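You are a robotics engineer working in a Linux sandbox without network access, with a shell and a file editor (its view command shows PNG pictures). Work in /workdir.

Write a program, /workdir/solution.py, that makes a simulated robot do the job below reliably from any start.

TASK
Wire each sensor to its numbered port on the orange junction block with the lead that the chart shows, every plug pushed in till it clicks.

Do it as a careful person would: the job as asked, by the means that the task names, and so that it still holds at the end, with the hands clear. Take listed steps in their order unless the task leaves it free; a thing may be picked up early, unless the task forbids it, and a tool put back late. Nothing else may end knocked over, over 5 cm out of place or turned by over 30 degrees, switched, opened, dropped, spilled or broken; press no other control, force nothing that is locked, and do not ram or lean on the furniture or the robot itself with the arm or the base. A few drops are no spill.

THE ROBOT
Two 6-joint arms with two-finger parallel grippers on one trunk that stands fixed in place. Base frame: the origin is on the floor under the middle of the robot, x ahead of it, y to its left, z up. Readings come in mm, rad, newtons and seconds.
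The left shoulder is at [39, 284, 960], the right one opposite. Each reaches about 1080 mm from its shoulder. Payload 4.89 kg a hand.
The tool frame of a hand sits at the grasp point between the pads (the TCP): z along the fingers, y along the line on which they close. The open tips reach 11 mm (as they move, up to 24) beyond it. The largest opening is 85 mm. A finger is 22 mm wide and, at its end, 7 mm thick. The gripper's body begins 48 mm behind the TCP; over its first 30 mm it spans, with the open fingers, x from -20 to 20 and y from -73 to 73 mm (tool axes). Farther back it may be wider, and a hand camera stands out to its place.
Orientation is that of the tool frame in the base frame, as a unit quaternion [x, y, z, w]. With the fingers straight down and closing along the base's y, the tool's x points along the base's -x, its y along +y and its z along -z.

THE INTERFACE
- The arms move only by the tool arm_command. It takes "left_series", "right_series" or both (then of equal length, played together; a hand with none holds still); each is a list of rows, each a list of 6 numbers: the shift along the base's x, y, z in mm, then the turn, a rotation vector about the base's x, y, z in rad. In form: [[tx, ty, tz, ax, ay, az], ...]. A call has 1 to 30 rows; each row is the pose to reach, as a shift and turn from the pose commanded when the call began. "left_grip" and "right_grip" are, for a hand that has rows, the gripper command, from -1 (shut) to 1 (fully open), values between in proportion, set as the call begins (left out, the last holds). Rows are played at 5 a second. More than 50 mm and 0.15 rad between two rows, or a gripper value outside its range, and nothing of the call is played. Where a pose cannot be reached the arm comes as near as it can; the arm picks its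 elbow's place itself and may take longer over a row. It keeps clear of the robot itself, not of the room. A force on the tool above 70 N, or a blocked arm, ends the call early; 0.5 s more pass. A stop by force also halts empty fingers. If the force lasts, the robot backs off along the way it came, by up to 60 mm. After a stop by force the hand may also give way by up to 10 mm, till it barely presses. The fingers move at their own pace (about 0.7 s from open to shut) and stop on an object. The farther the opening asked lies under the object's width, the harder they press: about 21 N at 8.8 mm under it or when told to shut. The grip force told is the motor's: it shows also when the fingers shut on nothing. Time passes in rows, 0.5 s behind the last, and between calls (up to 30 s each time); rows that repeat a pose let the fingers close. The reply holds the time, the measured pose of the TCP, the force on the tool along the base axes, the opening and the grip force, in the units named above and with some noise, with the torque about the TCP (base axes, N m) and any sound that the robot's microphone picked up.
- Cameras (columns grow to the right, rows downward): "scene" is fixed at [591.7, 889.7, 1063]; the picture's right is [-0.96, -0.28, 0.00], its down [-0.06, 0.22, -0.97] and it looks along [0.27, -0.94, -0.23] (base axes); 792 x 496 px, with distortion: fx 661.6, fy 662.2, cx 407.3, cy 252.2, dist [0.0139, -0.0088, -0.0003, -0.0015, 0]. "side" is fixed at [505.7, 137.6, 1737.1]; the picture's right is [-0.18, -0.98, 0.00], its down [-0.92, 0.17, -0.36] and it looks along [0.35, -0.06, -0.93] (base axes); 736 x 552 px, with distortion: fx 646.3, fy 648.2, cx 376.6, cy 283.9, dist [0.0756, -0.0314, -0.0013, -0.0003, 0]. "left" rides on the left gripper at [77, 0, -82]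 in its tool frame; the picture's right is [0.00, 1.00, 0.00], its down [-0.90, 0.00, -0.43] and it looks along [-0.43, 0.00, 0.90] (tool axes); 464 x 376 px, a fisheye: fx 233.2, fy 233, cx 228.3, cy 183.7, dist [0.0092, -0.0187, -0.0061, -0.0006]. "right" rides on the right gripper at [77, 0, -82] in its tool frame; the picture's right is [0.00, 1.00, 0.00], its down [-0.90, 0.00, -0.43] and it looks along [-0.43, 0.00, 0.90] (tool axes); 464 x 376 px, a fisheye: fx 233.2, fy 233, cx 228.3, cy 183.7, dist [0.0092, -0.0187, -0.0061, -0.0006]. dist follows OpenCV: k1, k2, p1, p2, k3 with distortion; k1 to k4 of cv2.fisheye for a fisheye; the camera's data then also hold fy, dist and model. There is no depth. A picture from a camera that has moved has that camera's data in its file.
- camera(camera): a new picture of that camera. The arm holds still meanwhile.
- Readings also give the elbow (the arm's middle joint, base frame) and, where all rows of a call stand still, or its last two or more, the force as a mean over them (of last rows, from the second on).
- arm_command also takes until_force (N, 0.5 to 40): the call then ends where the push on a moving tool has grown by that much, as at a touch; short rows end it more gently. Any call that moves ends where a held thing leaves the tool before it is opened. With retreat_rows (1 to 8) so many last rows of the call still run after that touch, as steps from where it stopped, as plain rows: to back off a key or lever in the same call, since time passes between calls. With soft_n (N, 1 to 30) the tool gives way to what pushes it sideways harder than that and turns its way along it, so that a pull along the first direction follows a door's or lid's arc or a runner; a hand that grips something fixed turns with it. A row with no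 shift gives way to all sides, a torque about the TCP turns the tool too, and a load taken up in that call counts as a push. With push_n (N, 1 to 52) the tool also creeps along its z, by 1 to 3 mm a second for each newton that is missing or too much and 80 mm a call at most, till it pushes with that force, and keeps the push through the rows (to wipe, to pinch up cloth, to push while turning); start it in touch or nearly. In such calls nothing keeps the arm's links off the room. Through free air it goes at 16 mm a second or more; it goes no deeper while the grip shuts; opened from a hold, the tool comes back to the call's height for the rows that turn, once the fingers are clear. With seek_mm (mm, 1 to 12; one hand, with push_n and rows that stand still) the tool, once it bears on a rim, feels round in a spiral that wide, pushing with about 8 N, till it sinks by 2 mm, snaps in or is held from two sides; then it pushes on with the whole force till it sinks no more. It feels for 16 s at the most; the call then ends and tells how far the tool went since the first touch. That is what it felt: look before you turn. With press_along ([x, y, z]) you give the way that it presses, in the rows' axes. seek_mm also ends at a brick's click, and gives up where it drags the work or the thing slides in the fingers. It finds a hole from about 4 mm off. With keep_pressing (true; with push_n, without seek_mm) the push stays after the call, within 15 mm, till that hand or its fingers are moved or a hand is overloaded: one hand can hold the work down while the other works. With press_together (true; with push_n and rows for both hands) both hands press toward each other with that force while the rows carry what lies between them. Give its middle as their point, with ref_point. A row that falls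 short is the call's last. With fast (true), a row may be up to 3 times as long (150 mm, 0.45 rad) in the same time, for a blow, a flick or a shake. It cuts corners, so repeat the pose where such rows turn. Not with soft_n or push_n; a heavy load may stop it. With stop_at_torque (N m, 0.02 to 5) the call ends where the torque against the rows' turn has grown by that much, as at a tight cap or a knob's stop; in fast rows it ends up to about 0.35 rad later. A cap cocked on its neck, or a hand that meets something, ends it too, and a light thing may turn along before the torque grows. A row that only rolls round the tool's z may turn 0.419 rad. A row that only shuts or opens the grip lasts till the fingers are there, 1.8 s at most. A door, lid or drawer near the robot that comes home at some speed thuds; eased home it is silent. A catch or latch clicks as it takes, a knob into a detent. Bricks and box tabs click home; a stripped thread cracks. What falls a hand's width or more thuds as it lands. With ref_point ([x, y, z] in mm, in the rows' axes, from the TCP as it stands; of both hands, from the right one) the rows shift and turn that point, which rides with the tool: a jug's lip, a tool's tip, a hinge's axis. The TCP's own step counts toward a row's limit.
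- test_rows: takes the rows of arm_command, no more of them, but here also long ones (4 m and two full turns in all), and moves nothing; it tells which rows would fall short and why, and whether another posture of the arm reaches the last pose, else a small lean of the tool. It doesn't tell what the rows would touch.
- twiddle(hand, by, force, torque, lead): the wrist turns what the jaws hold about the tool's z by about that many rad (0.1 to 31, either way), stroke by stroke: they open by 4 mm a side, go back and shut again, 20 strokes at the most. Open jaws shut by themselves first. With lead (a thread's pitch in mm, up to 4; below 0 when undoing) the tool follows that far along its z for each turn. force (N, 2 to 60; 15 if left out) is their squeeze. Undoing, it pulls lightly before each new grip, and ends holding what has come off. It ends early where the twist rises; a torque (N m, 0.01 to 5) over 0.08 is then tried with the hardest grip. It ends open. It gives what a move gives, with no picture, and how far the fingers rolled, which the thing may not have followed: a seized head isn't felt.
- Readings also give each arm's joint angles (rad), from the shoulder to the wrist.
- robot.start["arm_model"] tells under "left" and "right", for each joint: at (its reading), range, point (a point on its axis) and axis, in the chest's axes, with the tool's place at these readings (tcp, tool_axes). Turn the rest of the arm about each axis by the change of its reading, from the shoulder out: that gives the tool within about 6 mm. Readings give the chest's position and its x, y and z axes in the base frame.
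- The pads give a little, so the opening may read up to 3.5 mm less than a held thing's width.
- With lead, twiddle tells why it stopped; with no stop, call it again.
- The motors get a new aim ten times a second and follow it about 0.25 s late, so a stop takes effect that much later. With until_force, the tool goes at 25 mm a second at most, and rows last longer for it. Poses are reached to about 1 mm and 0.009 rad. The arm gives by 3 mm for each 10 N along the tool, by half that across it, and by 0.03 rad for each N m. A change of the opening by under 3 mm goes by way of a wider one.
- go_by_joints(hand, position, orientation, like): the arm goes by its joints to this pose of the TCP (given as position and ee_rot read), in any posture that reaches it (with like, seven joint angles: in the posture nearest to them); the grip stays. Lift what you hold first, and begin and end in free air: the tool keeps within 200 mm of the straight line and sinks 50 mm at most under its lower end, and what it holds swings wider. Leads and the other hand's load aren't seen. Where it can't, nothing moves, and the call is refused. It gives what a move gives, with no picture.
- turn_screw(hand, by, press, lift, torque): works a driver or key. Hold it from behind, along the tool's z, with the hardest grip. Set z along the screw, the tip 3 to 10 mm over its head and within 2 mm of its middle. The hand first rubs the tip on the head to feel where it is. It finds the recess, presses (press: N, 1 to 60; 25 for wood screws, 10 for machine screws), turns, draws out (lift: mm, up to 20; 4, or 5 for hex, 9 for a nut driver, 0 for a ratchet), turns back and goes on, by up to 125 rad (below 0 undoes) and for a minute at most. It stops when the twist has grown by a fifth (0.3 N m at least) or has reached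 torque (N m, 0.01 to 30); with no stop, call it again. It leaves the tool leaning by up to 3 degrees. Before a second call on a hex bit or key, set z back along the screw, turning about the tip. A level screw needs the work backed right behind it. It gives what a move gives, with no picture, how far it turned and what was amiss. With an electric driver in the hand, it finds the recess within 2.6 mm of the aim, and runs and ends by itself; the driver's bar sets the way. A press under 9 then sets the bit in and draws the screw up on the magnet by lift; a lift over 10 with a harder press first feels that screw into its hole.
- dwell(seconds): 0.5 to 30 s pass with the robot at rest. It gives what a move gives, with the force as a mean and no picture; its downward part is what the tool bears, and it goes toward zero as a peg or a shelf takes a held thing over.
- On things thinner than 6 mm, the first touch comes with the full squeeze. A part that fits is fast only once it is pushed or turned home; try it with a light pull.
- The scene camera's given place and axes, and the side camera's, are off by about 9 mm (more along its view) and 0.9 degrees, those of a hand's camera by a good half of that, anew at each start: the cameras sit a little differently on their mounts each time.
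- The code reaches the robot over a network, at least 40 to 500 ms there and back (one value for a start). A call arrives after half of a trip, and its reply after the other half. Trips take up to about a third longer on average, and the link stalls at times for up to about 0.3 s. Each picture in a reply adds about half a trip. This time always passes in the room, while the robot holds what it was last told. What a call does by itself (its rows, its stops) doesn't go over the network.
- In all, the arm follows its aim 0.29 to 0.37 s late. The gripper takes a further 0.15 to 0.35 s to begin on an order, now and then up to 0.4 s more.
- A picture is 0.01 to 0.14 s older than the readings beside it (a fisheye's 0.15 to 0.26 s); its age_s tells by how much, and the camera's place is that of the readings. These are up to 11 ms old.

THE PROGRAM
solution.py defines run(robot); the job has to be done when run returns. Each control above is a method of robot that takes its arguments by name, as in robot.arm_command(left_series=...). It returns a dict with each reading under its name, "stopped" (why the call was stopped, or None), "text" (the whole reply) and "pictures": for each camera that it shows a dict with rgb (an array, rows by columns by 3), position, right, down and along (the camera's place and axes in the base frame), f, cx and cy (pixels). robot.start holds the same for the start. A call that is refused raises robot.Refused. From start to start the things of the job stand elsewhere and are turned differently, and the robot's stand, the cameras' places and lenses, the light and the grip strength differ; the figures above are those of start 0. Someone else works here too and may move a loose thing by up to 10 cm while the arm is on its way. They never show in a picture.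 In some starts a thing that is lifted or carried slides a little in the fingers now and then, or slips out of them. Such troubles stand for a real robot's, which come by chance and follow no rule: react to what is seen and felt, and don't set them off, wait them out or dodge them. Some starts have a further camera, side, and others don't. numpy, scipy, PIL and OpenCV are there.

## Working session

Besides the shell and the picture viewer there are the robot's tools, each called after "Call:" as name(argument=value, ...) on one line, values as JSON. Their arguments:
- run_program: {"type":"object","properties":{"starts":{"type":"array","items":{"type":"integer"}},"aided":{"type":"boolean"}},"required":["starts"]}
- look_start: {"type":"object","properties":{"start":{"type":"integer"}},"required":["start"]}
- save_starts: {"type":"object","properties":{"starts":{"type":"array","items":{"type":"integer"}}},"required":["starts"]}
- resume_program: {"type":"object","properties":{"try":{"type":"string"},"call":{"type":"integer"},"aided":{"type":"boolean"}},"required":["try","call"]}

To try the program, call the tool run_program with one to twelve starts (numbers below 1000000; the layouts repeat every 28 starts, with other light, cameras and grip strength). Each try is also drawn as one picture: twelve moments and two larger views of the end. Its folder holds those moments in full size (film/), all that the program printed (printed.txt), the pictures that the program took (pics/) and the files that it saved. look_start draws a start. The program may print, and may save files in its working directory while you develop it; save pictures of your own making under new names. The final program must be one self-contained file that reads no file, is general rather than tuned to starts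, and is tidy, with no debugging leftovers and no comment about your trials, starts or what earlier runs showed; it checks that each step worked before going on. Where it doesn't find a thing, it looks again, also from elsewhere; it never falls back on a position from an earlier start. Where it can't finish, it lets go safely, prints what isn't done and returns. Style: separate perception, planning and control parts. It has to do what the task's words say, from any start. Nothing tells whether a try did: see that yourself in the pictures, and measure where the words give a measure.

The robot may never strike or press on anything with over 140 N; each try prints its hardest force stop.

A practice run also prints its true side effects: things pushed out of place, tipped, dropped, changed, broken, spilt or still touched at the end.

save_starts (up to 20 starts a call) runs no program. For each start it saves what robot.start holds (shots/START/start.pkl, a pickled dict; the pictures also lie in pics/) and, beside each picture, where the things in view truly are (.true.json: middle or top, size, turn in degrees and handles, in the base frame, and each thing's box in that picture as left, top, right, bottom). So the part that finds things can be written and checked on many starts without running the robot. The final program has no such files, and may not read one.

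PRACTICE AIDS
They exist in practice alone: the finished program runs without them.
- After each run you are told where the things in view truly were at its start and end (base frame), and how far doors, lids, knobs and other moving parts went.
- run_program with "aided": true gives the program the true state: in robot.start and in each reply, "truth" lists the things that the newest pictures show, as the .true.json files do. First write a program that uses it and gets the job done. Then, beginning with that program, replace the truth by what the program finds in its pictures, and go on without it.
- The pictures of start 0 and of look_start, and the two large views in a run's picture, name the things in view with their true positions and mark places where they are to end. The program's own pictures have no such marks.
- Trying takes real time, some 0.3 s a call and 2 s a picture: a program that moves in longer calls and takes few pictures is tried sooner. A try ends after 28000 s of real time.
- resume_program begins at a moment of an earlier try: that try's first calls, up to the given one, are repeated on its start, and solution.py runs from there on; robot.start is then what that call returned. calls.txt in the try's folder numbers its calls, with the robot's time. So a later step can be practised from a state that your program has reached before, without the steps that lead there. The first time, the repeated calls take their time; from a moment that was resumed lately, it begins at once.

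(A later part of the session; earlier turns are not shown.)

```bash
cd /workdir && cat src/32_plan.py
```

```text
# ---- Grips ---------------------------------------------------------------------------

def both_ways(*sizes):
    return (0.0, *(sign * size for size in sizes for sign in (-1, 1)))


@dataclass
class GripStyle:
    """What a grip may be like: its distance from the plug's tip and the angle between fingers and plug
    (each the best first), its turn about the plug, its turn about the vertical, and how far the fingers
    nudge the plug sideways before they land."""
    spots: tuple
    pitches: tuple
    rolls: tuple = both_ways(0.09, 0.16)
    yaws: tuple = both_ways(*np.arange(1, 9) / 10)
    nudges: tuple = both_ways(9.0, 14.0)

    def choices(self):
        """Rows of cost, pitch, roll, yaw, nudge, distance from the tip and room beside the plug, the cheapest first."""
        turns = {*product(self.rolls, self.yaws, [0.0]), *product([0.0], self.yaws[:7], self.nudges)}
        return sorted((1.7 * abs(pitch - self.pitches[0]) / np.ptp(self.pitches) + 2 * abs(roll) + 5 * abs(yaw)
                       + 0.5 * np.sqrt(abs(nudge)) + 0.1 * abs(spot - self.spots[0]) + 0.15 * (6 - margin),
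                       pitch, roll, yaw, nudge, spot, margin)
                      for pitch, (roll, yaw, nudge), spot, margin in product(self.pitches, turns, self.spots, (6, 3)))


FOR_PLUGGING = GripStyle((GRIP_SPOT, 29.0, 38.0), (0.79, 0.96, 1.12))
FOR_LIFTING = GripStyle((GRIP_SPOT, 39.0, 25.0, 17.0), (1.55, 1.25, 1.85, 0.96, 2.2, 0.7))


@dataclass
class Grip:
    """`way` is the last poses of the open hand, `held` the plug as it will lie in the tool frame."""
    side: str
    plug: Plug
    from_tip: float
    way: list
    opening: float
    held: Plug
    cost: float = 0.0


def radius_at(from_tip):
    return PLUG_RADIUS if from_tip < BODY_END else CABLE_RADIUS


def housing_tops(bench, spacing):
    return joined(plane_grid(box.pose.shifted(box.half[2] * UP),
                             *(np.linspace(-half, half, int(2 * half / spacing) + 2) for half in box.half[:2]))
                  for box in bench.housings)


class Obstacles:
    """What a hand at a plug has to keep clear of (housings, other plugs, the chart) or had better not touch (cables)."""

    def __init__(self, bench, target, from_tip=GRIP_SPOT):
        self.bench = bench
        rings = [plug.point(np.arange(4.0, 70 if plug in bench.seated else 50, 5))[:, None]
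                 + ring_points([6.5], 8) @ frame(plug.axis, np.array([0.6, 0.3, 0.7])).T
                 for plug in bench.plugs if plug is not target]
        own = cable_points(plug.cable for plug in bench.plugs if plug.colour == target.colour)
        cables = [cable_points(plug.cable for plug in bench.plugs if plug.colour != target.colour),
                  own[np.linalg.norm(np.cross(own - target.middle, target.axis), axis=1) > 9]]
        self.solid, self.cables = (points[np.linalg.norm(level(points - target.point(from_tip)), axis=1) < 200]
                                   for points in (joined([*rings, housing_tops(bench, 4)]), joined(cables)))

    def room(self, pose, opening):
        """The least distance of the fingertips, and of the rest of the hand, from anything solid."""
        boxes, local = hand_boxes(opening), pose.from_base(self.solid)
        distances = [box.distance(local).min(initial=50.0) for box in boxes]
        corners = pose.to_base(np.vstack([box.corners() for box in boxes]))
        chart = self.bench.chart.board.distance(corners).min() - 4
        table = corners[16:, 2].min() - self.bench.panel.table_height
        return min(distances[:2]), min(*distances[2:], chart, table)

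    def cable_in_the_way(self, pose, opening):
        """About how many millimetres of cable the hand meets as it comes down to a pose."""
        lowered = pose.from_base(self.cables[:, None] - np.outer([0.0, 15.0, 35.0, 60.0, 90.0], UP))
        return 2 * np.any([box.distance(lowered) < 2 for box in hand_boxes(opening)], axis=(0, 2)).sum()

    def cable_pinched(self, pose, opening):
        """About how many millimetres of cable lie where the fingertips land and close, or are taken down there."""
        sweep = Box(Pose((FINGER_TIP - 19) * UP, np.eye(3)), np.array([PAD_HALF_WIDTH, opening / 2 + 7.4, 19]))
        lowered = pose.from_base(self.cables[:, None] - np.outer([-CABLE_RADIUS, 15.0], UP))
        return 2 * ramp(sweep.distance(lowered).min(axis=1), 4.0, 1.0).sum()

    def camera_caught(self, pose):
        """How likely the camera, which is a hook on its stalk, dips under a cable as the hand comes down to a pose."""
        offsets = self.cables - pose.to_base(CAMERA_BODY)
        return (ramp(offsets[:, 2], 5.0, 20.0) * ramp(np.linalg.norm(level(offsets), axis=1), 50.0, 25.0)).max(initial=0.0)


def grip_pose(plug, table_height, opening, pitch, roll, yaw, from_tip):
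    """A pose that takes a plug with the lower corners of the pads, the fingers at `pitch` to its axis.

    With a yaw the closing fingers turn the plug by that much. Also gives how far the corners reach past the
    plug's axis, and the plug as it will lie in the tool frame."""
    axis = turn(yaw * UP) @ plug.axis
    down = turn(roll * axis) @ frame(axis, -UP)[:, 0]
    axes = frame(np.cos(pitch) * axis + np.sin(pitch) * down, axis)
    spot, radius = plug.point(from_tip), radius_at(from_tip)
    lowest = table_height + 0.1 * radius + (opening / 2 + 7) * abs(axes[2, 1])
    bite = min(15.0 - radius, (spot[2] - lowest) / -down[2])
    corner = np.array([-PAD_HALF_WIDTH * np.sign(np.cos(pitch)), 0.0, FINGER_TIP])
    contact = corner - bite * (down @ axes) + np.clip(-bite / np.tan(2 * pitch), -9, 9) * (axis @ axes)
    held = Plug(plug.colour, contact + (from_tip - PLUG_LENGTH / 2) * (axis @ axes), axis @ axes)
    return Pose(spot - axes @ contact, axes), bite, held


def best_grip(plug, style, bench, arms, dearest):
    """The cheapest grip on a plug that one of the arms reaches with room for its hand, or None."""
    radius, obstacles, best = radius_at(style.spots[0]), Obstacles(bench, plug, style.spots[0]), None
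    for cost, pitch, roll, yaw, nudge, spot, margin in style.choices():
        if cost >= dearest:
            break
        opening = round(2 * (PLUG_RADIUS / np.cos(yaw) + 9 * abs(np.tan(yaw)) + margin))
        pose, bite, held = grip_pose(plug, bench.panel.table_height, opening, pitch, roll, yaw, spot)
        aside, over_cable = nudge * level(pose.axes[:, 1]), 3 * CABLE_RADIUS * UP
        way = [pose.shifted(by) for by in (over_cable, over_cable + aside, aside)] if nudge else [pose]
        sides = [side for side, arm in arms.items()
                 if bite > 0.55 * radius and arm.reaches(way[-1]) and arm.reaches(pose.shifted(50 * UP))]
        if not sides:
            continue
        tips, rest = np.min([obstacles.room(each, opening) for each in way[::2]], axis=0)
        if tips < 1 or rest < 3:
            continue
        cost += (0.5 * max(0.0, radius - 1 - bite) + 0.3 * max(0.0, 5 - tips) + 0.15 * max(0.0, 10 - rest)
                 + min(10.0, 1.5 * obstacles.cable_pinched(way[-1], opening))
                 + min(5.0, 0.035 * obstacles.cable_in_the_way(way[-1], opening)) + 3 * obstacles.camera_caught(pose))
        if cost < dearest:
            best, dearest = Grip(nearest_side(sides, pose), plug, spot, way, opening, held, cost), cost
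    return best


def nearest_side(sides, pose):
    return max(sides, key=lambda side: OUTWARD[side] * pose.to_base(-200 * UP)[1])


def is_fenced(plug, place, bench):
    """Whether lifting a lead at a place would draw it up through the loop of another one."""
    for wire in bench.chart.wires:
        lead = bench.seated_of(wire.colour) + bench.loose_of(wire.colour)
        if (lead and wire.colour != plug.colour and area_distance(lead, place)[0] < 3
                and passes_under(plug, lead, 4.0 if bench.open_sockets(wire) else -3.0)):
            return True
    return False


def plug_grip(plug, style, bench, arms, dearest):
    """The cheapest grip of a style on a loose plug, or None."""
    return None if is_fenced(plug, plug.middle, bench) else best_grip(plug, style, bench, arms, dearest)


def cable_grip(plug, best_length, bench, arms, dearest, cost_per_mm=0.03, for_mate=False):
    """The cheapest grip on a plug's cable near a length from that plug (or from its mate), or None.

    The grip's plug is a stand-in: it lies where the plug would be if the cable ran straight from the fingers."""
    lengths = TRACE_STEP * np.arange(len(plug.cable))
    lengths, sign = (CABLE_LENGTH - lengths, -1) if for_mate else (lengths, 1)
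    best = None
    for i in sorted(range(2, len(lengths) - 1), key=lambda i: abs(lengths[i] - best_length)):
        place, axis = plug.cable[i], sign * unit(plug.cable[i - 1] - plug.cable[i + 1])
        extra = 1.5 + cost_per_mm * abs(lengths[i] - best_length)
        if extra < dearest and abs(axis[2]) < 0.8 and not (plug in bench.loose and is_fenced(plug, place, bench)):
            stand_in = Plug(plug.colour, place + (lengths[i] + PLUG_LENGTH / 2) * axis, axis)
            style = GripStyle((PLUG_LENGTH + lengths[i],), FOR_LIFTING.pitches, both_ways(0.3, 0.6), both_ways(0.3, 0.6), ())
            grip = best_grip(stand_in, style, bench, arms, min(dearest - extra, 6.0))
            if grip:
                grip.cost += extra
                best, dearest = grip, grip.cost
    return best


def lifting_grip(plug, bench, arms):
    """The cheapest grip, on a loose plug or on its cable, that will do to lay it down elsewhere, or None."""
    grip = plug_grip(plug, FOR_LIFTING, bench, arms, 8.0)
    return cable_grip(plug, 0.0, bench, arms, grip.cost if grip else 12.0) or grip


# ---- Carrying ------------------------------------------------------------------------

def holding_pose(held, tip, axis, beyond):
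    """The hand's pose that puts the held plug's tip at a place, along an axis, with the fingers toward `beyond`."""
    axes = frame(axis, beyond) @ frame(held.axis, np.cross(held.axis, LEFTWARD)).T
    return Pose(tip - axes @ held.tip, axes)


def plugging_pose(held, tip, heading):
    return holding_pose(held, tip, -UP, heading)


def carrying_pose(held, tip, heading, arm):
    """The most upright pose in reach with the held plug's tip at a place. Its cable then falls toward the heading."""
    plugging = plugging_pose(held, tip, heading)
    for angle in np.arange(angle_between(plugging.axes[:, 2], -UP), 0.0, -0.15):
        pose = plugging.turned(angle * np.cross(UP, heading), tip)
        if arm.reaches(pose.shifted(80 * UP)):
            return pose
    return plugging


def usual_hold(colour):
    return Plug(colour, np.array([-6.0, 0.0, 16.0]), unit([1, 0, 1]))


def plugging_heading(held, plug, bench, arm):
    """The best heading for a hand that holds a plug in its seat, or None if the arm cannot do that."""
    obstacles, choices = Obstacles(bench, plug), []
    for swing in np.arange(-7, 8) * 0.13:
        heading = turn(swing * UP) @ bench.panel.away
        pose = plugging_pose(held, plug.tip, heading)
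        low, high, higher = (arm.reaches(pose.shifted(rise * UP + 10 * heading)) for rise in (-5, 75, 140))
        if low and high:
            room = min(obstacles.room(pose, RELEASE_OPENING)[1], 15.0)
            if room > 1:
                brushed = min(1.0, 0.01 * obstacles.cable_in_the_way(pose, RELEASE_OPENING))
                choices.append((abs(swing) - 0.1 * room + brushed + 1.5 * obstacles.camera_caught(pose) - higher, heading))
    return min(choices, key=lambda choice: choice[0])[1] if choices else None


def tethered(place, colour, from_tip, bench):
    """A place for a spot of a lead, drawn toward the lead's seated end as far as the cable between them needs."""
    longest = SLACK_SHARE * (CABLE_LENGTH - max(0.0, from_tip - PLUG_LENGTH))
    for plug in bench.seated_of(colour):
        span = place - plug.point(PLUG_LENGTH)
        allowed = np.sqrt(max(0.0, longest ** 2 - span[2] ** 2))
        place = place - unit(level(span)) * max(0.0, np.linalg.norm(level(span)) - allowed)
    return place


def clear_way(goals, bench, arm, held=None):
    """Poses along a way, raised so that the hand and the plug that it holds pass over the panel and the other leads."""
    poses = [goals[0], *arm.path(goals[0], goals[1:], 25.0, 0.12)]
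    cables = [plug.cable if not held or plug.colour != held.colour else plug.cable[:14 * (plug in bench.seated)]
              for plug in bench.plugs]
    things = joined([housing_tops(bench, 20), *(plug.point(np.array([BODY_END, 70.0])) for plug in bench.seated), *cables])
    if held:
        hand = joined([held.tip * min(1.0, 60 / np.linalg.norm(held.tip)), hand_points(2 * PLUG_RADIUS)])
    else:
        hand = hand_points(FULL_OPENING)
    ground, lifts = cKDTree(level(things)), []
    for pose in poses:
        points = pose.to_base(hand)
        pairs = ground.sparse_distance_matrix(cKDTree(level(points)), 22.0, output_type="ndarray")
        lifts.append((things[pairs["i"], 2] - points[pairs["j"], 2] + 15).max(initial=0.0))
    apart = np.abs(np.subtract.outer(*[np.arange(len(poses))] * 2))
    lifts = np.max(lifts - 20 * np.maximum(apart - 1, 0), axis=1)
    return [pose.shifted(lift * UP) for pose, lift in zip(poses, lifts)]


def carrying_way(held, hand, socket, heading, bench, arm):
    """A way from the table to above a socket. It keeps low, so that the rest of the lead is not thrown over,
    and passes between the panel and the lead's own cable, so that this gets no curl."""
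    block, plug = bench.panel.block, held.to_base(hand)
    start, end = block.from_base(plug.tip), block.from_base(socket)
    height = 55.0 if bench.seated_of(held.colour) else 25.0
    best_depth = max(start[1], 150.0) if plug.axis @ (socket - plug.tip) > 0 else start[1] - 110
    if any((block.from_base(mate.middle)[0] - start[0]) * (end[0] - block.from_base(mate.middle)[0]) > 0
           for mate in bench.seated_of(held.colour)):
        best_depth = 170.0
    choices = []
    for depth in np.arange(0.0, 201, 40):
        tips = [tethered(block.to_base(np.array([start[0] + share * (end[0] - start[0]), depth, height])),
                         held.colour, 0.0, bench) for share in (0.35, 0.85)]
        way = clear_way([hand.shifted(max(20.0, 15 - start[2]) * UP),
                         *(carrying_pose(held, tip, bench.panel.away, arm) for tip in tips),
                         plugging_pose(held, socket + (height + 5) * UP, heading)], bench, arm, held)
        choices.append((max(pose.place[2] for pose in way) + 0.25 * abs(depth - best_depth), way))
    return min(choices, key=lambda choice: choice[0])[1]


def laying_spots(now, from_tip, socket, bench):
    """Places to lay a plug that is held at some distance from its tip, with their costs, the cheapest first."""
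    block, slack = bench.panel.block, ramp(from_tip, 75, 135)
    across, depth, swing = np.mgrid[-420:421:20, 70:236:15, 0:6.2:0.35].reshape(3, -1)
    middles = block.to_base(np.column_stack([across, depth, np.full_like(depth, PLUG_RADIUS - SOCKET_HEIGHT)]))
    axes = np.column_stack([np.cos(swing), np.sin(swing), 0 * swing]) @ block.axes.T
    others = [plug for plug in bench.plugs if plug.colour != now.colour]
    things = cKDTree(level(joined([bench.panel.sockets, *(plug.cable for plug in others),
                                   *(plug.point(np.arange(0.0, PLUG_LENGTH, 5)) for plug in bench.plugs)])))
    space = np.min([things.query(level(middles + length * axes))[0] for length in (-30, 0, 25)], axis=0)
    costs = 0.2 * np.maximum(0.0, 40 - space) + 0.008 * np.abs(depth - 125)
    for loop in bench.loops:
        costs += 0.15 * np.maximum(0.0, 45 - area_distance(loop, middles))
    moves = level(middles - now.middle)
    costs += 0.004 * (np.linalg.norm(moves, axis=1) + np.abs(across - block.from_base(socket)[0]))
    costs += 3 * slack * (1 + np.sum(unit(moves) * axes, axis=1)) + 0.3 * (1 - axes @ now.axis)
    for mate in bench.seated_of(now.colour) + bench.loose_of(now.colour):
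        seated = mate in bench.seated
        pulls = level(middles - (mate.middle if seated else mate.cable[-1]))
        costs += 1.5 * (1 - slack) * (1 - np.sum(unit(pulls) * axes, axis=1))
        costs += 0.02 * np.maximum(0.0, np.abs(np.linalg.norm(pulls, axis=1) - 250) - 60)
        if seated:
            spans = np.linalg.norm(pulls + (PLUG_LENGTH / 2 - from_tip) * axes, axis=1)
            costs += 100 * (spans > SLACK_SHARE * (CABLE_LENGTH - from_tip))
    return ((costs[i], Plug(now.colour, middles[i], axes[i])) for i in np.argsort(costs)[:1500] if costs[i] < 100)


def laying_pose(held, grip, hand, socket, bench, arms):
    """The hand's pose that lays the held plug on a free spot where it is easy to take again, or None."""
    best, lowest = None, np.inf
    for cost, plug in laying_spots(held.to_base(hand), grip.from_tip, socket, bench):
        if cost >= lowest:
            break
        flat, again = (holding_pose(hold, plug.tip, plug.axis, -UP) for hold in (held, usual_hold(held.colour)))
        poses = (flat.turned(lean * bench.panel.rightward, plug.point(grip.from_tip)).shifted(25 * lean * UP)
                 for lean in (0.0, 0.25, 0.5))
        pose = next(filter(arms[grip.side].reaches, poses), None)
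        cost += 4 * all(not arm.reaches(again.shifted(20 * bench.panel.away)) for arm in arms.values())
        if pose and cost < lowest:
            obstacles = Obstacles(bench, plug, (grip.from_tip + GRIP_SPOT) / 2)
            if min(*obstacles.room(pose, RELEASE_OPENING), *obstacles.room(again, RELEASE_OPENING)) > 6:
                best, lowest = pose, cost
    return best


def drawing_way(held, grip, hand, bench, arm):
    """A way that draws a plug backward by its cable, out from under what lies on it."""
    backward = -min(grip.from_tip, 110.0) * unit(level(hand.axes @ held.axis))
    return clear_way([hand.shifted(10 * UP), hand.shifted(10 * UP + backward)], bench, arm, held)


def laying_way(held, grip, hand, goal, bench, arm):
    """A way to just above a laying pose. A plug that dangles over the panel is hoisted, any other is drawn along."""
    dangling = max(0.0, grip.from_tip - GRIP_SPOT)
    if bench.panel.block.from_base(held.to_base(hand).tip)[1] > 30:
        goals = [hand.shifted(25 * UP)]
    else:
        height = bench.panel.block.place[2] + 90 + dangling
        places = [hand.place, goal.place + dangling * level(goal.axes @ held.axis)]
        goals = [Pose(tethered(level(place) + height * UP, held.colour, grip.from_tip, bench), pose.axes)
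                 for place, pose in zip(places, (hand, goal))]
    return clear_way([*goals, goal.shifted(25 * UP)], bench, arm, held)


def flipping_way(plug, from_tip, held, hand, bench):
    """A way that swings the loop of a wired lead, held at some distance from a plug, over to the panel's front.

    It ends just above the table, since the loop springs back a good deal."""
    panel, spot = bench.panel, held.to_base(hand).point(from_tip)
    span = next(mate for mate in bench.seated_of(plug.colour) if mate is not plug).middle - plug.middle
    near, far = 0.95 * SLACK_SHARE * np.array([from_tip - PLUG_LENGTH, CABLE_LENGTH + PLUG_LENGTH - from_tip])
    share = np.clip((near ** 2 - far ** 2) / (2 * span @ span) + 0.5, -0.15, 1.15)
    hinge = plug.point(PLUG_LENGTH) + share * span
    radius = np.sqrt(max(0.0, min(near ** 2 - share ** 2 * (span @ span), far ** 2)))
    dip = np.arctan2(hinge[2] - panel.table_height - 20, radius)
    angles = np.linspace(np.arctan2((spot - hinge)[2], (spot - hinge) @ panel.away), np.pi + dip, 18)
    places = hinge + radius * (np.outer(np.cos(angles), panel.away) + np.outer(np.sin(angles), UP))
    places += np.outer(ramp(angles - angles[0], 1.0, 0.0), spot - places[0])
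    crosswise = np.copysign(1.0, hand.axes[:, 0] @ panel.rightward) * panel.rightward
    leaning = turn_between(hand.axes, frame(turn(panel.rightward) @ -UP, crosswise))
    way = [hand.turned(share * leaning, spot).shifted(place - spot)
           for share, place in zip(ramp(angles - angles[0], 0.0, 1.6), places)]
    return [pose.shifted(max(0.0, panel.table_height + 4 - lowest_point(pose)) * UP) for pose in way]


def lowest_point(hand):
    return hand.to_base(hand_points(RELEASE_OPENING))[:, 2].min()


def rising_pose(hand, panel):
    """A pose above all cables with the fingers straight down, so that none stays on them."""
    rise = max(0.0, panel.block.place[2] + FREE_HEIGHT - hand.place[2])
    return Pose(hand.place + rise * UP, frame(-UP, np.cross(hand.axes[:, 1], -UP)))


def freeing_way(hand, tilt, panel):
    """A way that tips a hand with a cable on it and slackens that, by taking the camera over the sockets, then rises."""
    upright = rising_pose(hand, panel).axes
    tipped = hand.turned(turn_between(hand.axes, upright @ turn([*tilt, 0.0])), hand.to_base(PALM))
    depth = (tipped.to_base(CAMERA_BODY if tilt[1] < 0 else PALM) - panel.block.place) @ panel.away
    slack = tipped.shifted(max(0.0, panel.block.place[2] + 70 - lowest_point(tipped)) * UP - depth * panel.away)
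    top = rising_pose(slack, panel)
    return [slack, Pose(top.place, slack.axes), top]


# ---- The order of the work -----------------------------------------------------------

PLUG_IN, PRESS, LAY_DOWN, FLIP = "plug in", "press again", "lay down", "flip"


@dataclass
class Step:
    action: str
    plug: Plug
    grip: Grip
    socket: np.ndarray = None

    @property
    def cost(self):
        return max(0.2 * self.grip.cost, self.grip.cost - 4) if self.action == PLUG_IN else 4 + 0.2 * self.grip.cost


@dataclass
class Effort:
    """The steps spent on a lead since its last click, and how many of the latest ones failed."""
    steps: int = 0
    failures: int = 0

    @property
    def needs_moving(self):
        return self.failures % 3 == 2


def hindrance(first, later, bench):
    """How much the loop of a lead, once wired, would lie over a later lead, and behind that one's sockets."""
    block, plugs = bench.panel.block, bench.loose_of(later.colour)
    left, right = np.sort(block.from_base(np.array(first.sockets))[:, 0])
    depth = np.interp(right - left, [140, 200, 275, 330], [195, 170, 130, 120])

    def inside(points):
        shares = (block.from_base(joined(points))[:, :2] - [(left + right) / 2, 0]) / [(right - left) / 2 + 20, depth]
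        return ramp(np.linalg.norm(shares, axis=1), 1.25, 0.9).sum()

    spanned = sum(left < block.from_base(socket)[0] < right for socket in bench.open_sockets(later))
    return inside(plug.middle for plug in plugs) + 0.05 * inside(plug.cable for plug in plugs), spanned * depth / 400


def lead_costs(bench):
    """For each lead still to wire, the least hindrance among all the orders that begin with it."""
    wires = {wire.colour: wire for wire in bench.chart.wires if bench.open_sockets(wire)}
    pairs = {(a, b): np.array(hindrance(wires[a], wires[b], bench)) for a, b in permutations(wires, 2)}

    def total(order):
        sums = [sum((pairs[a, b] for b in order[i + 1:]), np.zeros(2)) for i, a in enumerate(order)]
        return sum(min(covered, 1.0) + spanned for covered, spanned in sums)

    return {colour: 8 * min(total(order) for order in permutations(wires) if order[0] == colour) for colour in wires}


def socket_for(plug, wire, bench):
    """The socket that a loose plug has to take so that the bend, which its cable keeps, spans the sockets untwisted."""
    sockets = sorted(bench.open_sockets(wire), key=lambda socket: socket @ bench.panel.rightward)
    mates = [mate for mate in bench.loose_of(plug.colour) if mate is not plug]
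    outline = joined([plug.cable, *(mate.cable[::-1] for mate in mates), *(mate.tip for mate in mates)]) - plug.tip
    bends_left = np.cross(outline[:-1], outline[1:])[:, 2].sum() > 0
    return sockets[-1 if bends_left else 0]


def plug_step(plug, socket, bench, arms, effort):
    """The best thing to do with a loose plug, or None: into its socket if it can be taken well, else to a better place."""
    seat = seated_plug(plug.colour, socket)
    able = {side: arm for side, arm in arms.items()
            if not effort.needs_moving and plugging_heading(usual_hold(plug.colour), seat, bench, arm) is not None}
    grip = plug_grip(plug, FOR_PLUGGING, bench, able, 7.5)
    if grip:
        return Step(PLUG_IN, plug, grip, socket)
    grip = lifting_grip(plug, bench, arms)
    return grip and Step(LAY_DOWN, plug, grip, socket)


def pressing_step(bench, arms, efforts):
    """A step that presses a strained plug home again, or None."""
    for plug in (plug for plug in bench.strained if efforts[plug.colour].failures < 2):
        held = usual_hold(plug.colour)
        for side in sorted(arms, key=lambda side: -OUTWARD[side] * plug.middle[1]):
            heading = plugging_heading(held, plug, bench, arms[side])
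            if heading is not None:
                pose = plugging_pose(held, plug.tip + 2 * UP, heading)
                return Step(PRESS, plug, Grip(side, plug, GRIP_SPOT, [pose.shifted(-35 * pose.axes[:, 2]), pose],
                                              RELEASE_OPENING, held))
    return None


def flipping_step(bench, arms, efforts):
    """A step that takes the loop of the lead just wired off the leads that it covers, or None.

    The loop is taken nearer to its outer plug, so that it ends askew and leaves the sockets between its plugs clear.
    A loop between sockets far apart is left alone: it would spring back."""
    loop = bench.seated_of(bench.seated[-1].colour) if bench.seated else []
    if len(loop) < 2 or efforts[loop[0].colour].steps > 1:
        return None
    inner, outer = sorted(loop, key=lambda plug: np.linalg.norm(plug.middle - bench.panel.block.place))
    span = np.linalg.norm(outer.middle - inner.middle)
    if span > CABLE_LENGTH / 2 or not any(
            area_distance(loop, plug.middle)[0] < 20 or np.sum(area_distance(loop, plug.cable) < 0) > 3 for plug in bench.loose):
        return None
    grips = [(plug, cable_grip(plug, CABLE_LENGTH / 2 + share * span, bench, arms, 10.0, cost_per_mm=0.07))
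             for plug, share in ((outer, -0.3), (inner, 0.3))]
    return next((Step(FLIP, plug, grip) for plug, grip in grips if grip and grip.from_tip > 0.4 * CABLE_LENGTH), None)


def fetching_step(wire, bench, arms):
    """A step that brings the unseen plug of a begun lead back by its cable, or None."""
    plug = bench.seated_of(wire.colour)[0]
    grip = cable_grip(plug, 30.0, bench, arms, 11.0, for_mate=True)
    return grip and Step(LAY_DOWN, plug, grip, bench.open_sockets(wire)[0])


def turn_cost(plug, socket, wire, bench):
    """How ill it suits to begin a lead with this plug: its mate should stay behind it, and toward the other socket."""
    toward_other = unit(sum(wire.sockets) - 2 * socket)
    return sum(3 * ramp((plug.point(100.0) - mate.point(100.0)) @ bench.panel.away, 0, 30)
               + 6 * ramp((mate.middle - socket) @ toward_other, 20, -20)
               for mate in bench.loose_of(plug.colour) if mate is not plug)


def next_step(bench, arms, efforts):
    """The step to do next, or None. A begun lead is finished first."""
    best = pressing_step(bench, arms, efforts) or flipping_step(bench, arms, efforts)
    if best:
        return best
    costs, candidates, lowest = lead_costs(bench), [], np.inf
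    for wire in (wire for wire in bench.chart.wires if bench.open_sockets(wire)):
        plugs, effort, begun = bench.loose_of(wire.colour), efforts[wire.colour], len(bench.seated_of(wire.colour))
        rank = costs[wire.colour] + 5 * max(0, effort.steps - 3) + 4 * (2 - begun - len(plugs)) - 25 * begun
        sockets = [socket_for(plug, wire, bench) for plug in plugs]
        turn_costs = [turn_cost(plug, socket, wire, bench) for plug, socket in zip(plugs, sockets)]
        for plug, socket, cost in zip(plugs, sockets, turn_costs):
            candidates.append((rank + cost - min(turn_costs) + 4 * (plug.likeness < SURE),
                               partial(plug_step, plug, socket, bench, arms, effort)))
        if begun and not plugs:
            candidates.append((rank, partial(fetching_step, wire, bench, arms)))
    for rank, plan in sorted(candidates, key=lambda candidate: candidate[0]):
        step = plan() if rank < lowest else None
        if step and rank + step.cost < lowest:
            best, lowest = step, rank + step.cost
    return best


# ---- Places to look from -------------------------------------------------------------

def survey_poses(panel, spread, depth, height, lean):
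    """Poses of both hands with their cameras to either side of the panel's middle."""
    middle = (panel.sockets.min(axis=0) + panel.sockets.max(axis=0)) / 2
    return {side: camera_pose(middle + panel.block.axes @ [-OUTWARD[side] * spread, depth, height], panel.away, lean)
            for side in SIDES}


def watching_pose(side, place, bench, arm):
    """A pose above the cables from which the free hand sees the other hand's plug from the side."""
    panel, choices = bench.panel, []
    outward, rise = -OUTWARD[side] * panel.rightward, max(85.0, panel.block.place[2] + 165 - place[2])
    for aside, behind in ((205, 95), (225, 45), (275, 60)):
        pose = camera_pose(place + aside * outward + behind * panel.away + rise * UP,
                           (0.75 - 0.0055 * behind) * panel.away - outward, 0.8)
        choices.append(clear_way([pose], bench, arm)[0])
    return min(choices, key=lambda pose: round(pose.place[2]))


def parking_pose(side, panel):
    """A pose that leaves the table to the other hand."""
    return camera_pose(np.array([560.0, OUTWARD[side] * 480, panel.table_height + 340]), AHEAD, 0.3)
```

```bash
cd /workdir && cat src/16_plug.py src/30_kin.py
```

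```text
# ---- Plugs and cables ----------------------------------------------------------------

LIKELY, SURE = 0.3, 0.48
TRACE_STEP = 8.0


@dataclass(eq=False)
class Plug:
    """A plug with its axis toward the tip. `cable` holds points of its cable, a trace step apart.

    Of a seated plug, `rise` is how far above its seat it last appeared."""
    colour: str
    middle: np.ndarray
    axis: np.ndarray
    likeness: float = 0.0
    cable: np.ndarray = field(default_factory=lambda: np.empty((0, 3)))
    rise: float = None

    def point(self, from_tip):
        return self.middle + np.multiply.outer(PLUG_LENGTH / 2 - from_tip, self.axis)

    @property
    def tip(self):
        return self.point(0.0)

    def to_base(self, pose):
        return Plug(self.colour, pose.to_base(self.middle), pose.axes @ self.axis, self.likeness)

    def from_base(self, pose):
        return Plug(self.colour, pose.from_base(self.middle), self.axis @ pose.axes, self.likeness)


def seated_plug(colour, socket):
    return Plug(colour, socket + (PLUG_LENGTH / 2 - PIN_END) * UP, -UP)


def is_there(views, plug):
    """Whether the views that show a plug's place see its colour there, though other leads may hide it from some."""
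    body = plug.point(np.arange(NUT_END + 6, BODY_END, 3.0))
    shares = sorted(view.sample(view.colour_map(plug.colour), body).mean() for view in views if view.shows(body).all())
    DEBUG_THERE(plug, shares)  # DEV
    return len(shares) < 2 or (shares[-2] > 0.5 and np.mean(shares) > 0.3)


def plug_pattern():
    """Spots on and beside a plug, as rows of: distance from the tip, radius there, offset to the side,
    and the weights with which the lead's colour and black speak for a plug at that spot."""
    def spots(lengths, radius, offsets, colour, black):
        cells = [(length, radius, s * offset) for length, offset, s in product(lengths, offsets, (-1, 1))]
        return [(*cell, colour / len(cells), black / len(cells)) for cell in cells]

    body, relief, pin = (27, 31, 35, 39, 43), (50, 53, 56), (1.6, 4.5, 7)
    return np.array(
        spots(body, PLUG_RADIUS, (1.5, 4.0), 0.20, 0)
        + spots(body, PLUG_RADIUS, (5.7,), 0.20, 0)
        + spots(body, 0, (8.3, 9.5), -0.36, 0)
        + spots((NUT_END + 1.4,), PLUG_RADIUS, (1.5, 4.5), 0.14, 0)
        + spots((NUT_END - 1.4, NUT_END - 4), PLUG_RADIUS, (1.5, 4.5), -0.22, 0)
        + spots(relief, 3.6, (2.3,), 0.14, 0)
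        + spots(relief, 0, (5.2,), -0.14, 0)
        + spots(pin, PIN_RADIUS, (0.8, 2.7), 0, 0.24)
        + spots((PIN_END - 1.4,), PLUG_RADIUS, (1.5,), 0, 0.08)
        + spots((PIN_END + 1.6, PIN_END + 5), PLUG_RADIUS, (1.5,), -0.05, -0.10)
        + spots(pin[:2], 0, (5.4,), 0, -0.14)
        + spots((-3.0,), 0, (1.5,), -0.05, -0.08))


PLUG_PATTERN = plug_pattern()


def pattern_points(middles, axes, sights):
    """Where the pattern's spots lie for each of many plugs, seen along the given sight lines."""
    from_tip, radius, offset = PLUG_PATTERN.T[:3]
    sideways = unit(np.cross(axes, sights))
    local = np.column_stack([PLUG_LENGTH / 2 - from_tip, offset, np.sqrt(np.maximum(radius ** 2 - offset ** 2, 0))])
    return middles[:, None] + local @ np.stack([axes, sideways, np.cross(axes, sideways)], axis=1)


def plug_likeness(view, maps, middles, axes, weights=PLUG_PATTERN[:, 3:]):
    """How much each of many plugs agrees with a view's maps of the lead's colour and of black."""
    values = view.sample(maps, pattern_points(middles, axes, middles - view.pose.place))
    return (values * weights).sum(axis=(1, 2))


def plug_maps(view, colour):
    return np.dstack([view.colour_map(colour), view.colour_map("black")])


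def shown_weights(view, plug):
    """The pattern's weights, less those of the spots that a hand hides."""
    points = pattern_points(plug.middle[None], plug.axis[None], plug.middle - view.pose.place)[0]
    return PLUG_PATTERN[:, 3:] * view.shows(points)[:, None]


def climb(score, spread, rounds=9, count=160):
    """The offsets from zero that give the highest score, by sampling ever closer round the best ones."""
    random = np.random.default_rng(0)
    best, shape = np.zeros(len(spread)), np.diag(np.square(spread))
    for _ in range(rounds):
        offsets = np.vstack([best, random.multivariate_normal(best, shape, count)])
        leaders = offsets[np.argsort(-score(offsets))[:count // 10]]
        shape = 0.25 * shape + 0.75 * (leaders - best).T @ (leaders - best) / len(leaders)
        best = leaders[:count // 20].mean(axis=0)
    return best


def fit_plug(views, plug, resting_height):
    """The plug near a guess that agrees best with the views: flat on the table, unless they speak against that."""
    outline = plug.point(np.array([2.0, NUT_END, BODY_END]))
    views = [view for view in views if view.shows(outline).all()]
    if not views:
        return Plug(plug.colour, plug.middle, plug.axis)
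    sights = np.array([plug.middle - view.pose.place for view in views])
    shares = (1 - (unit(sights) @ plug.axis) ** 2) / np.linalg.norm(sights, axis=1)
    looks = [(view, plug_maps(view, plug.colour), share * shown_weights(view, plug))
             for view, share in zip(views, shares / shares.sum())]
    across = frame(plug.axis, UP if abs(plug.axis[2]) < 0.9 else AHEAD)[:, :2]

    def free(offsets):
        middles, axes = plug.middle + offsets[:, :3], unit(plug.axis + offsets[:, 3:] @ across.T)
        middles[:, 2] = np.maximum(middles[:, 2], resting_height + 16 * np.abs(axes[:, 2]))
        return middles, axes

    def flat(offsets):
        sight = sights[np.argmax(shares)]
        middle = plug.middle + sight * (resting_height - plug.middle[2]) / sight[2]
        return middle + level(offsets), unit(level(plug.axis + offsets[:, 2:] * across[:, 1]))

    def best(poses, spread):
        def likeness(offsets):
            return sum(plug_likeness(view, maps, *poses(offsets), weights) for view, maps, weights in looks)

        top = climb(likeness, spread)[None]
        middles, axes = poses(top)
        return Plug(plug.colour, middles[0], axes[0], float(likeness(top)[0]))

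    lying, raised = best(flat, [2.5, 2.5, 0.12]), best(free, [2.5, 2.5, 3.0, 0.2, 0.12])
    return raised if len(views) > 1 and raised.likeness > lying.likeness + 0.05 else lying


def seat_rise(views, plug):
    """How far above its seat a seated plug appears. Only a change of this, seen from the same places, is exact."""
    rises, from_tip = np.arange(-3.0, 12.0, 0.25), PLUG_PATTERN[:, :1]
    middles, axes = plug.middle + np.outer(rises, UP), np.tile(plug.axis, (len(rises), 1))
    likeness = sum(plug_likeness(view, plug_maps(view, plug.colour), middles, axes,
                                 shown_weights(view, plug) * (from_tip > NUT_END - 5))
                   * np.linalg.norm(level(unit(plug.middle - view.pose.place))) ** 2 for view in views)
    return rises[np.argmax(likeness)]


def fit_held_plug(own_view, side_view, hand, held):
    """The plug between the fingers, in the tool frame, from the hand's own camera and one at its side."""
    across, expected_tip = np.cross(LEFTWARD, held.axis), held.tip
    own_weights = PLUG_PATTERN[:, 3:] * ((PLUG_PATTERN[:, 1] > 0) | (PLUG_PATTERN[:, 0] < PIN_END))[:, None]
    maps = [plug_maps(view, held.colour) for view in (own_view, side_view)]
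    for spread in ([4.5, 2.5, 0.15, 1.0, 0.07], [1.0, 1.0, 0.05, 0.4, 0.025]):
        weights = [own_weights, shown_weights(side_view, held.to_base(hand))]

        def poses(offsets, start=held):
            return (start.middle + offsets[:, [0, 1, 3]] @ np.array([start.axis, across, LEFTWARD]),
                    unit(start.axis + offsets[:, [2, 4]] @ np.array([across, LEFTWARD])))

        def likeness(offsets):
            middles, axes = poses(offsets)
            return sum(plug_likeness(view, both, hand.to_base(middles), axes @ hand.axes.T, weight)
                       for view, both, weight in zip((own_view, side_view), maps, weights))

        def score(offsets):
            middles, axes = poses(offsets)
            slips = np.linalg.norm(middles + PLUG_LENGTH / 2 * axes - expected_tip, axis=1)
            return likeness(offsets) - 0.025 * np.clip(slips - 1, 0, 6)

        top = climb(score, spread, rounds=12, count=300)[None]
        middles, axes = poses(top)
        held = Plug(held.colour, middles[0], axes[0], float(likeness(top)[0] / np.maximum(weights, 0).sum()))
    return held


def plug_guesses(view, others, colour, bench):
    """Plugs that one view suggests: level ones at the thick spots of the colour, at the height the others bear out."""
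    maps, *other_maps = (plug_maps(each, colour) * each.clear[..., None] for each in (view, *others))
    floor = Pose(bench.panel.block.place + UP * (PLUG_RADIUS - SOCKET_HEIGHT), bench.panel.block.axes)
    grid = plane_grid(floor, np.arange(-700.0, 700, 2), np.arange(-220.0, 440, 2))
    thickness = cv2.GaussianBlur(view.sample(maps[..., 0], grid), (0, 0), 2.0)
    spots = peaks(thickness - cv2.GaussianBlur(thickness, (0, 0), 6.0), 7, 0.25)[:40]
    headings = ring_points([1.0], 30)[0]
    axes = np.repeat(headings, 4, axis=0)
    ahead = axes * np.tile([1.0, 5.0, 9.0, 13.0], len(headings))[:, None]
    rises = np.arange(0.0, 70, 2.5)
    for row, column in spots:
        middles = grid[row, column] + ahead
        likeness = plug_likeness(view, maps, middles, axes)
        best = np.argmax(likeness)
        if likeness[best] < 0.22:
            continue
        sight = view.pose.place - middles[best]
        places = middles[best] + np.outer(rises, sight / sight[2])
        support = sum(np.maximum(plug_likeness(other, both, places, np.tile(axes[best], (len(rises), 1))), 0)
                      for other, both in zip(others, other_maps))
        yield Plug(colour, places[np.argmax(support - 0.001 * rises)], axes[best], likeness[best])


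def find_plugs(views, colour, bench):
    """The loose plugs of a colour, the surest first."""
    guesses = [guess for view in views
               for guess in plug_guesses(view, [other for other in views if other is not view], colour, bench)]
    tried, found = [], []
    for guess in sorted(guesses, key=lambda plug: -plug.likeness):
        if len(tried) < 8 and bench.is_free(guess.point(GRIP_SPOT)) and not any(
                np.linalg.norm(guess.middle - old.middle) < 7 and guess.axis @ old.axis > 0.9 for old in tried):
            tried.append(guess)
    for plug in sorted((fit_plug(views, guess, bench.plug_height) for guess in tried), key=lambda p: -p.likeness):
        if (plug.likeness > LIKELY and all(np.linalg.norm(plug.middle - old.middle) > 12 for old in found)
                and all(np.linalg.norm(plug.middle - seated.middle) > 30 for seated in bench.seated_of(colour))):
            found.append(plug)
    return found


def trace_cable(views, plug, length, table_height):
    """The course of a cable from its plug on: the smooth line on which the views agree best, as far as they show it."""
    maps = [np.sqrt(cv2.GaussianBlur(view.colour_map(plug.colour), (0, 0), 0.7)) for view in views]
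    bends = np.vstack([np.zeros(3), *ring_points([0.09, 0.22, 0.4, 0.65], 8)])
    paths, directions = plug.point(PLUG_LENGTH)[None, None], -plug.axis[None]
    totals = np.zeros((1, 1))
    for _ in range(int(length / TRACE_STEP)):
        sideways = unit(np.cross(directions, UP + 0.01 * AHEAD))
        steps = TRACE_STEP * unit(directions[:, None] + bends @ np.stack([sideways, np.cross(directions, sideways), directions], 1))
        points = paths[:, -1, None] + steps
        points[..., 2] = np.maximum(points[..., 2], table_height + CABLE_RADIUS)
        shown = np.array([view.shows(points) for view in views])
        values = np.array([view.sample(image, points) for view, image in zip(views, maps)]) * shown
        support = ((values - 0.27 * shown).sum(axis=0) - 0.73 * values.max(axis=0) - 0.1) / (shown.sum(axis=0) + 1)
        scores = totals[:, -1:] + support - 0.35 * np.square(bends).sum(axis=1) + 0.04 * (points[..., 2] < table_height + 3)
        order = np.argsort(-scores.ravel())
        points = points.reshape(-1, 3)
        kept = order[np.sort(np.unique(np.rint(points[order] / 1.5), axis=0, return_index=True)[1])[:150]]
        parents = kept // len(bends)
        directions = unit(points[kept] - paths[parents, -1])
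        paths = np.concatenate([paths[parents], points[kept, None]], axis=1)
        totals = np.column_stack([totals[parents], scores.ravel()[kept]])
    return paths[0, :np.argmax(totals[0]) + 1]


def cable_points(cables):
    """The points of several traced cables, filled in to one for every 2 mm."""
    return joined(np.linspace(cable[:-1], cable[1:], int(TRACE_STEP / 2), endpoint=False) for cable in cables)


def area_distance(plugs, points):
    """How far points lie, seen from above, outside the area that some plugs and their cables span."""
    corners = joined([*(plug.tip for plug in plugs), *(plug.cable for plug in plugs)])
    hull = cv2.convexHull(corners[:, :2].astype(np.float32))
    return np.array([-cv2.pointPolygonTest(hull, (float(x), float(y)), True) for x, y, _ in joined([points])])


def passes_under(plug, lead, least_depth):
    """Whether a plug or its cable lies under the cable of another lead, given as its plugs."""
    own = joined([plug.point(np.arange(0.0, PLUG_LENGTH, 3)), cable_points([plug.cable])])
    offsets = cable_points(end.cable for end in lead)[:, None] - own
    return bool(np.any((np.linalg.norm(offsets[..., :2], axis=-1) < 3) & (offsets[..., 2] > least_depth)))


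@dataclass
class Bench:
    """What is known of the things on the table. The strained plugs are seated ones that have been drawn up a little."""
    panel: Panel
    chart: Chart
    seated: list = field(default_factory=list)
    loose: list = field(default_factory=list)
    strained: list = field(default_factory=list)

    @property
    def plugs(self):
        return self.seated + self.loose

    def seated_of(self, colour):
        return [plug for plug in self.seated if plug.colour == colour]

    def loose_of(self, colour):
        return [plug for plug in self.loose if plug.colour == colour]

    @property
    def loops(self):
        """The two plugs of each wired lead."""
        return [self.seated_of(wire.colour) for wire in self.chart.wires if not self.open_sockets(wire)]

    def open_sockets(self, wire):
        return [socket for socket in wire.sockets
                if all(np.linalg.norm(level(plug.middle - socket)) > 10 for plug in self.seated)]

    def check_seats(self, views, tugged):
        """Forget the plugs that have left their sockets and note those that have risen, more readily after a tug."""
        self.seated = [plug for plug in self.seated if is_there(views, plug)]
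        strained = []
        for plug in self.seated:
            before, plug.rise = plug.rise, seat_rise(views, plug)
            if plug in self.strained or (tugged if before is None else plug.rise - before > (1.4 if tugged else 3.4)):
                strained.append(plug)
        self.strained = strained

    def trace_cables(self, views):
        """Follow each cable from both ends to its middle, or all the way if only one end is known."""
        for plug in self.plugs:
            share = 0.53 if sum(other.colour == plug.colour for other in self.plugs) > 1 else 1.0
            plug.cable = trace_cable(views, plug, share * CABLE_LENGTH, self.panel.table_height)

    @property
    def plug_height(self):
        return self.panel.table_height + PLUG_RADIUS

    @property
    def housings(self):
        """Boxes round the block, its caps, the sensors and the plate under them."""
        def box(place, shift, half):
            return Box(Pose(place + axes @ shift, axes), np.array(half, float))

        block, axes = self.panel.block, self.panel.block.axes
        along = block.from_base(self.panel.sockets)[:, 0]
        return [box(block.place, (0, -7, -20), (BLOCK_LENGTH / 2, 31, 20)),
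                box(block.place, ((along.min() + along.max()) / 2, -17, -40), (np.ptp(along) / 2 + 58, 48, 6)),
                *(box(cap, (0, 0, 5), (8, 8, 5)) for cap in self.panel.caps),
                *(box(socket, (0, -6, -20), (15, 22, 20)) for socket in self.panel.sensors.values())]

    def is_free(self, points):
        """Whether points lie outside the housings and the chart."""
        clear = [box.distance(points) > 1.5 for box in self.housings]
        return np.all(clear, axis=0) & (self.chart.board.distance(points) > 4)


# ======================================================================================
# Planning
# ======================================================================================

class Kinematics:
    """Reach and roll limits of one arm, in the elbow-up posture that it starts in."""

    UPPER_ARM, FOREARM, SIDE_OFFSET, WRIST_LINK, HAND_LENGTH = 425.0, 392.0, 134.0, 100.0, 242.0
    LONGEST_STRETCH = 811.0
    ROLL_LIMIT = 2.98

    def __init__(self, side, start):
        self.sign = -OUTWARD[side]
        self.root = np.add(start["chest position"], start["arm_model"][side]["point"][0])

    def wrist(self, place, z):
        """The wrist's centre, the direction of the link before it, and the arm plane's normal."""
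        centre = place - self.HAND_LENGTH * z
        x, y, _ = centre - self.root
        heading = np.arctan2(y, x) - self.sign * np.arcsin(min(1.0, self.SIDE_OFFSET / np.hypot(x, y)))
        across = np.array([-np.sin(heading), np.cos(heading), 0.0])
        return centre, unit(np.cross(z, across)), across

    def spare_reach(self, place, z):
        centre, link, across = self.wrist(place, z)
        span = centre - self.WRIST_LINK * link - self.root
        return self.LONGEST_STRETCH - np.linalg.norm(span - across * (span @ across))

    def roll(self, pose):
        x, _, z = pose.axes.T
        _, link, _ = self.wrist(pose.place, z)
        return np.arctan2(np.cross(x, link) @ z, -link @ x)

    def reaches(self, pose):
        z = pose.axes[:, 2]
        if self.spare_reach(pose.place, z) < 0:
            return False
        _, _, across = self.wrist(pose.place, z)
        return abs(z @ across) < 0.95 and abs(self.roll(pose)) < self.ROLL_LIMIT

    def drawn_in(self, place, z):
        """The place itself, or the first one toward the shoulder that the arm reaches."""
        while self.spare_reach(place, z) < -0.5:
            place = place + unit(level(self.root - place + self.HAND_LENGTH * z))
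        return place

    def between(self, start, end, share):
        """A pose on the straight way, rolled round the side that the last joint allows."""
        z = unit((1 - share) * start.axes[:, 2] + share * end.axes[:, 2])
        place = self.drawn_in((1 - share) * start.place + share * end.place, z)
        roll = np.clip((1 - share) * self.roll(start) + share * self.roll(end), -3.03, 3.03)
        return Pose(place, turn(roll * z) @ frame(z, -self.wrist(place, z)[1]))

    def path(self, start, goals, step, step_angle):
        """Poses through the goals that lie at most a step and a step angle apart."""
        poses = []
        for goal in goals:
            count = max(1, int(np.ceil(np.linalg.norm(goal.place - start.place) / step)))
            for _ in range(6):
                leg = [self.between(start, goal, i / count) for i in range(count + 1)]
                excess = max(max(np.linalg.norm(b.place - a.place) / step,
                                 np.linalg.norm(turn_between(a.axes, b.axes)) / step_angle)
                             for a, b in zip(leg, leg[1:]))
                if excess <= 1.02:
                    break
                count = int(np.ceil(count * excess))
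            poses += leg[1:]
            start = poses[-1]
        return poses


def camera_pose(camera_place, heading, lean):
    """The hand's pose with its camera at a place, the fingers leaning from straight down toward a heading."""
    heading = unit(level(heading))
    axes = frame(np.sin(lean) * heading - np.cos(lean) * UP, -heading)
    return Pose(camera_place - axes @ CAMERA_PLACE, axes)


def aimed_pose(target, heading, slant, distance):
    """The hand's pose that shows a target clear of the fingers, along a sight line slanted from the vertical."""
    heading = unit(level(heading))
    sight = np.sin(slant) * heading - np.cos(slant) * UP
    return camera_pose(target - distance * sight, heading, slant - 0.25)
```

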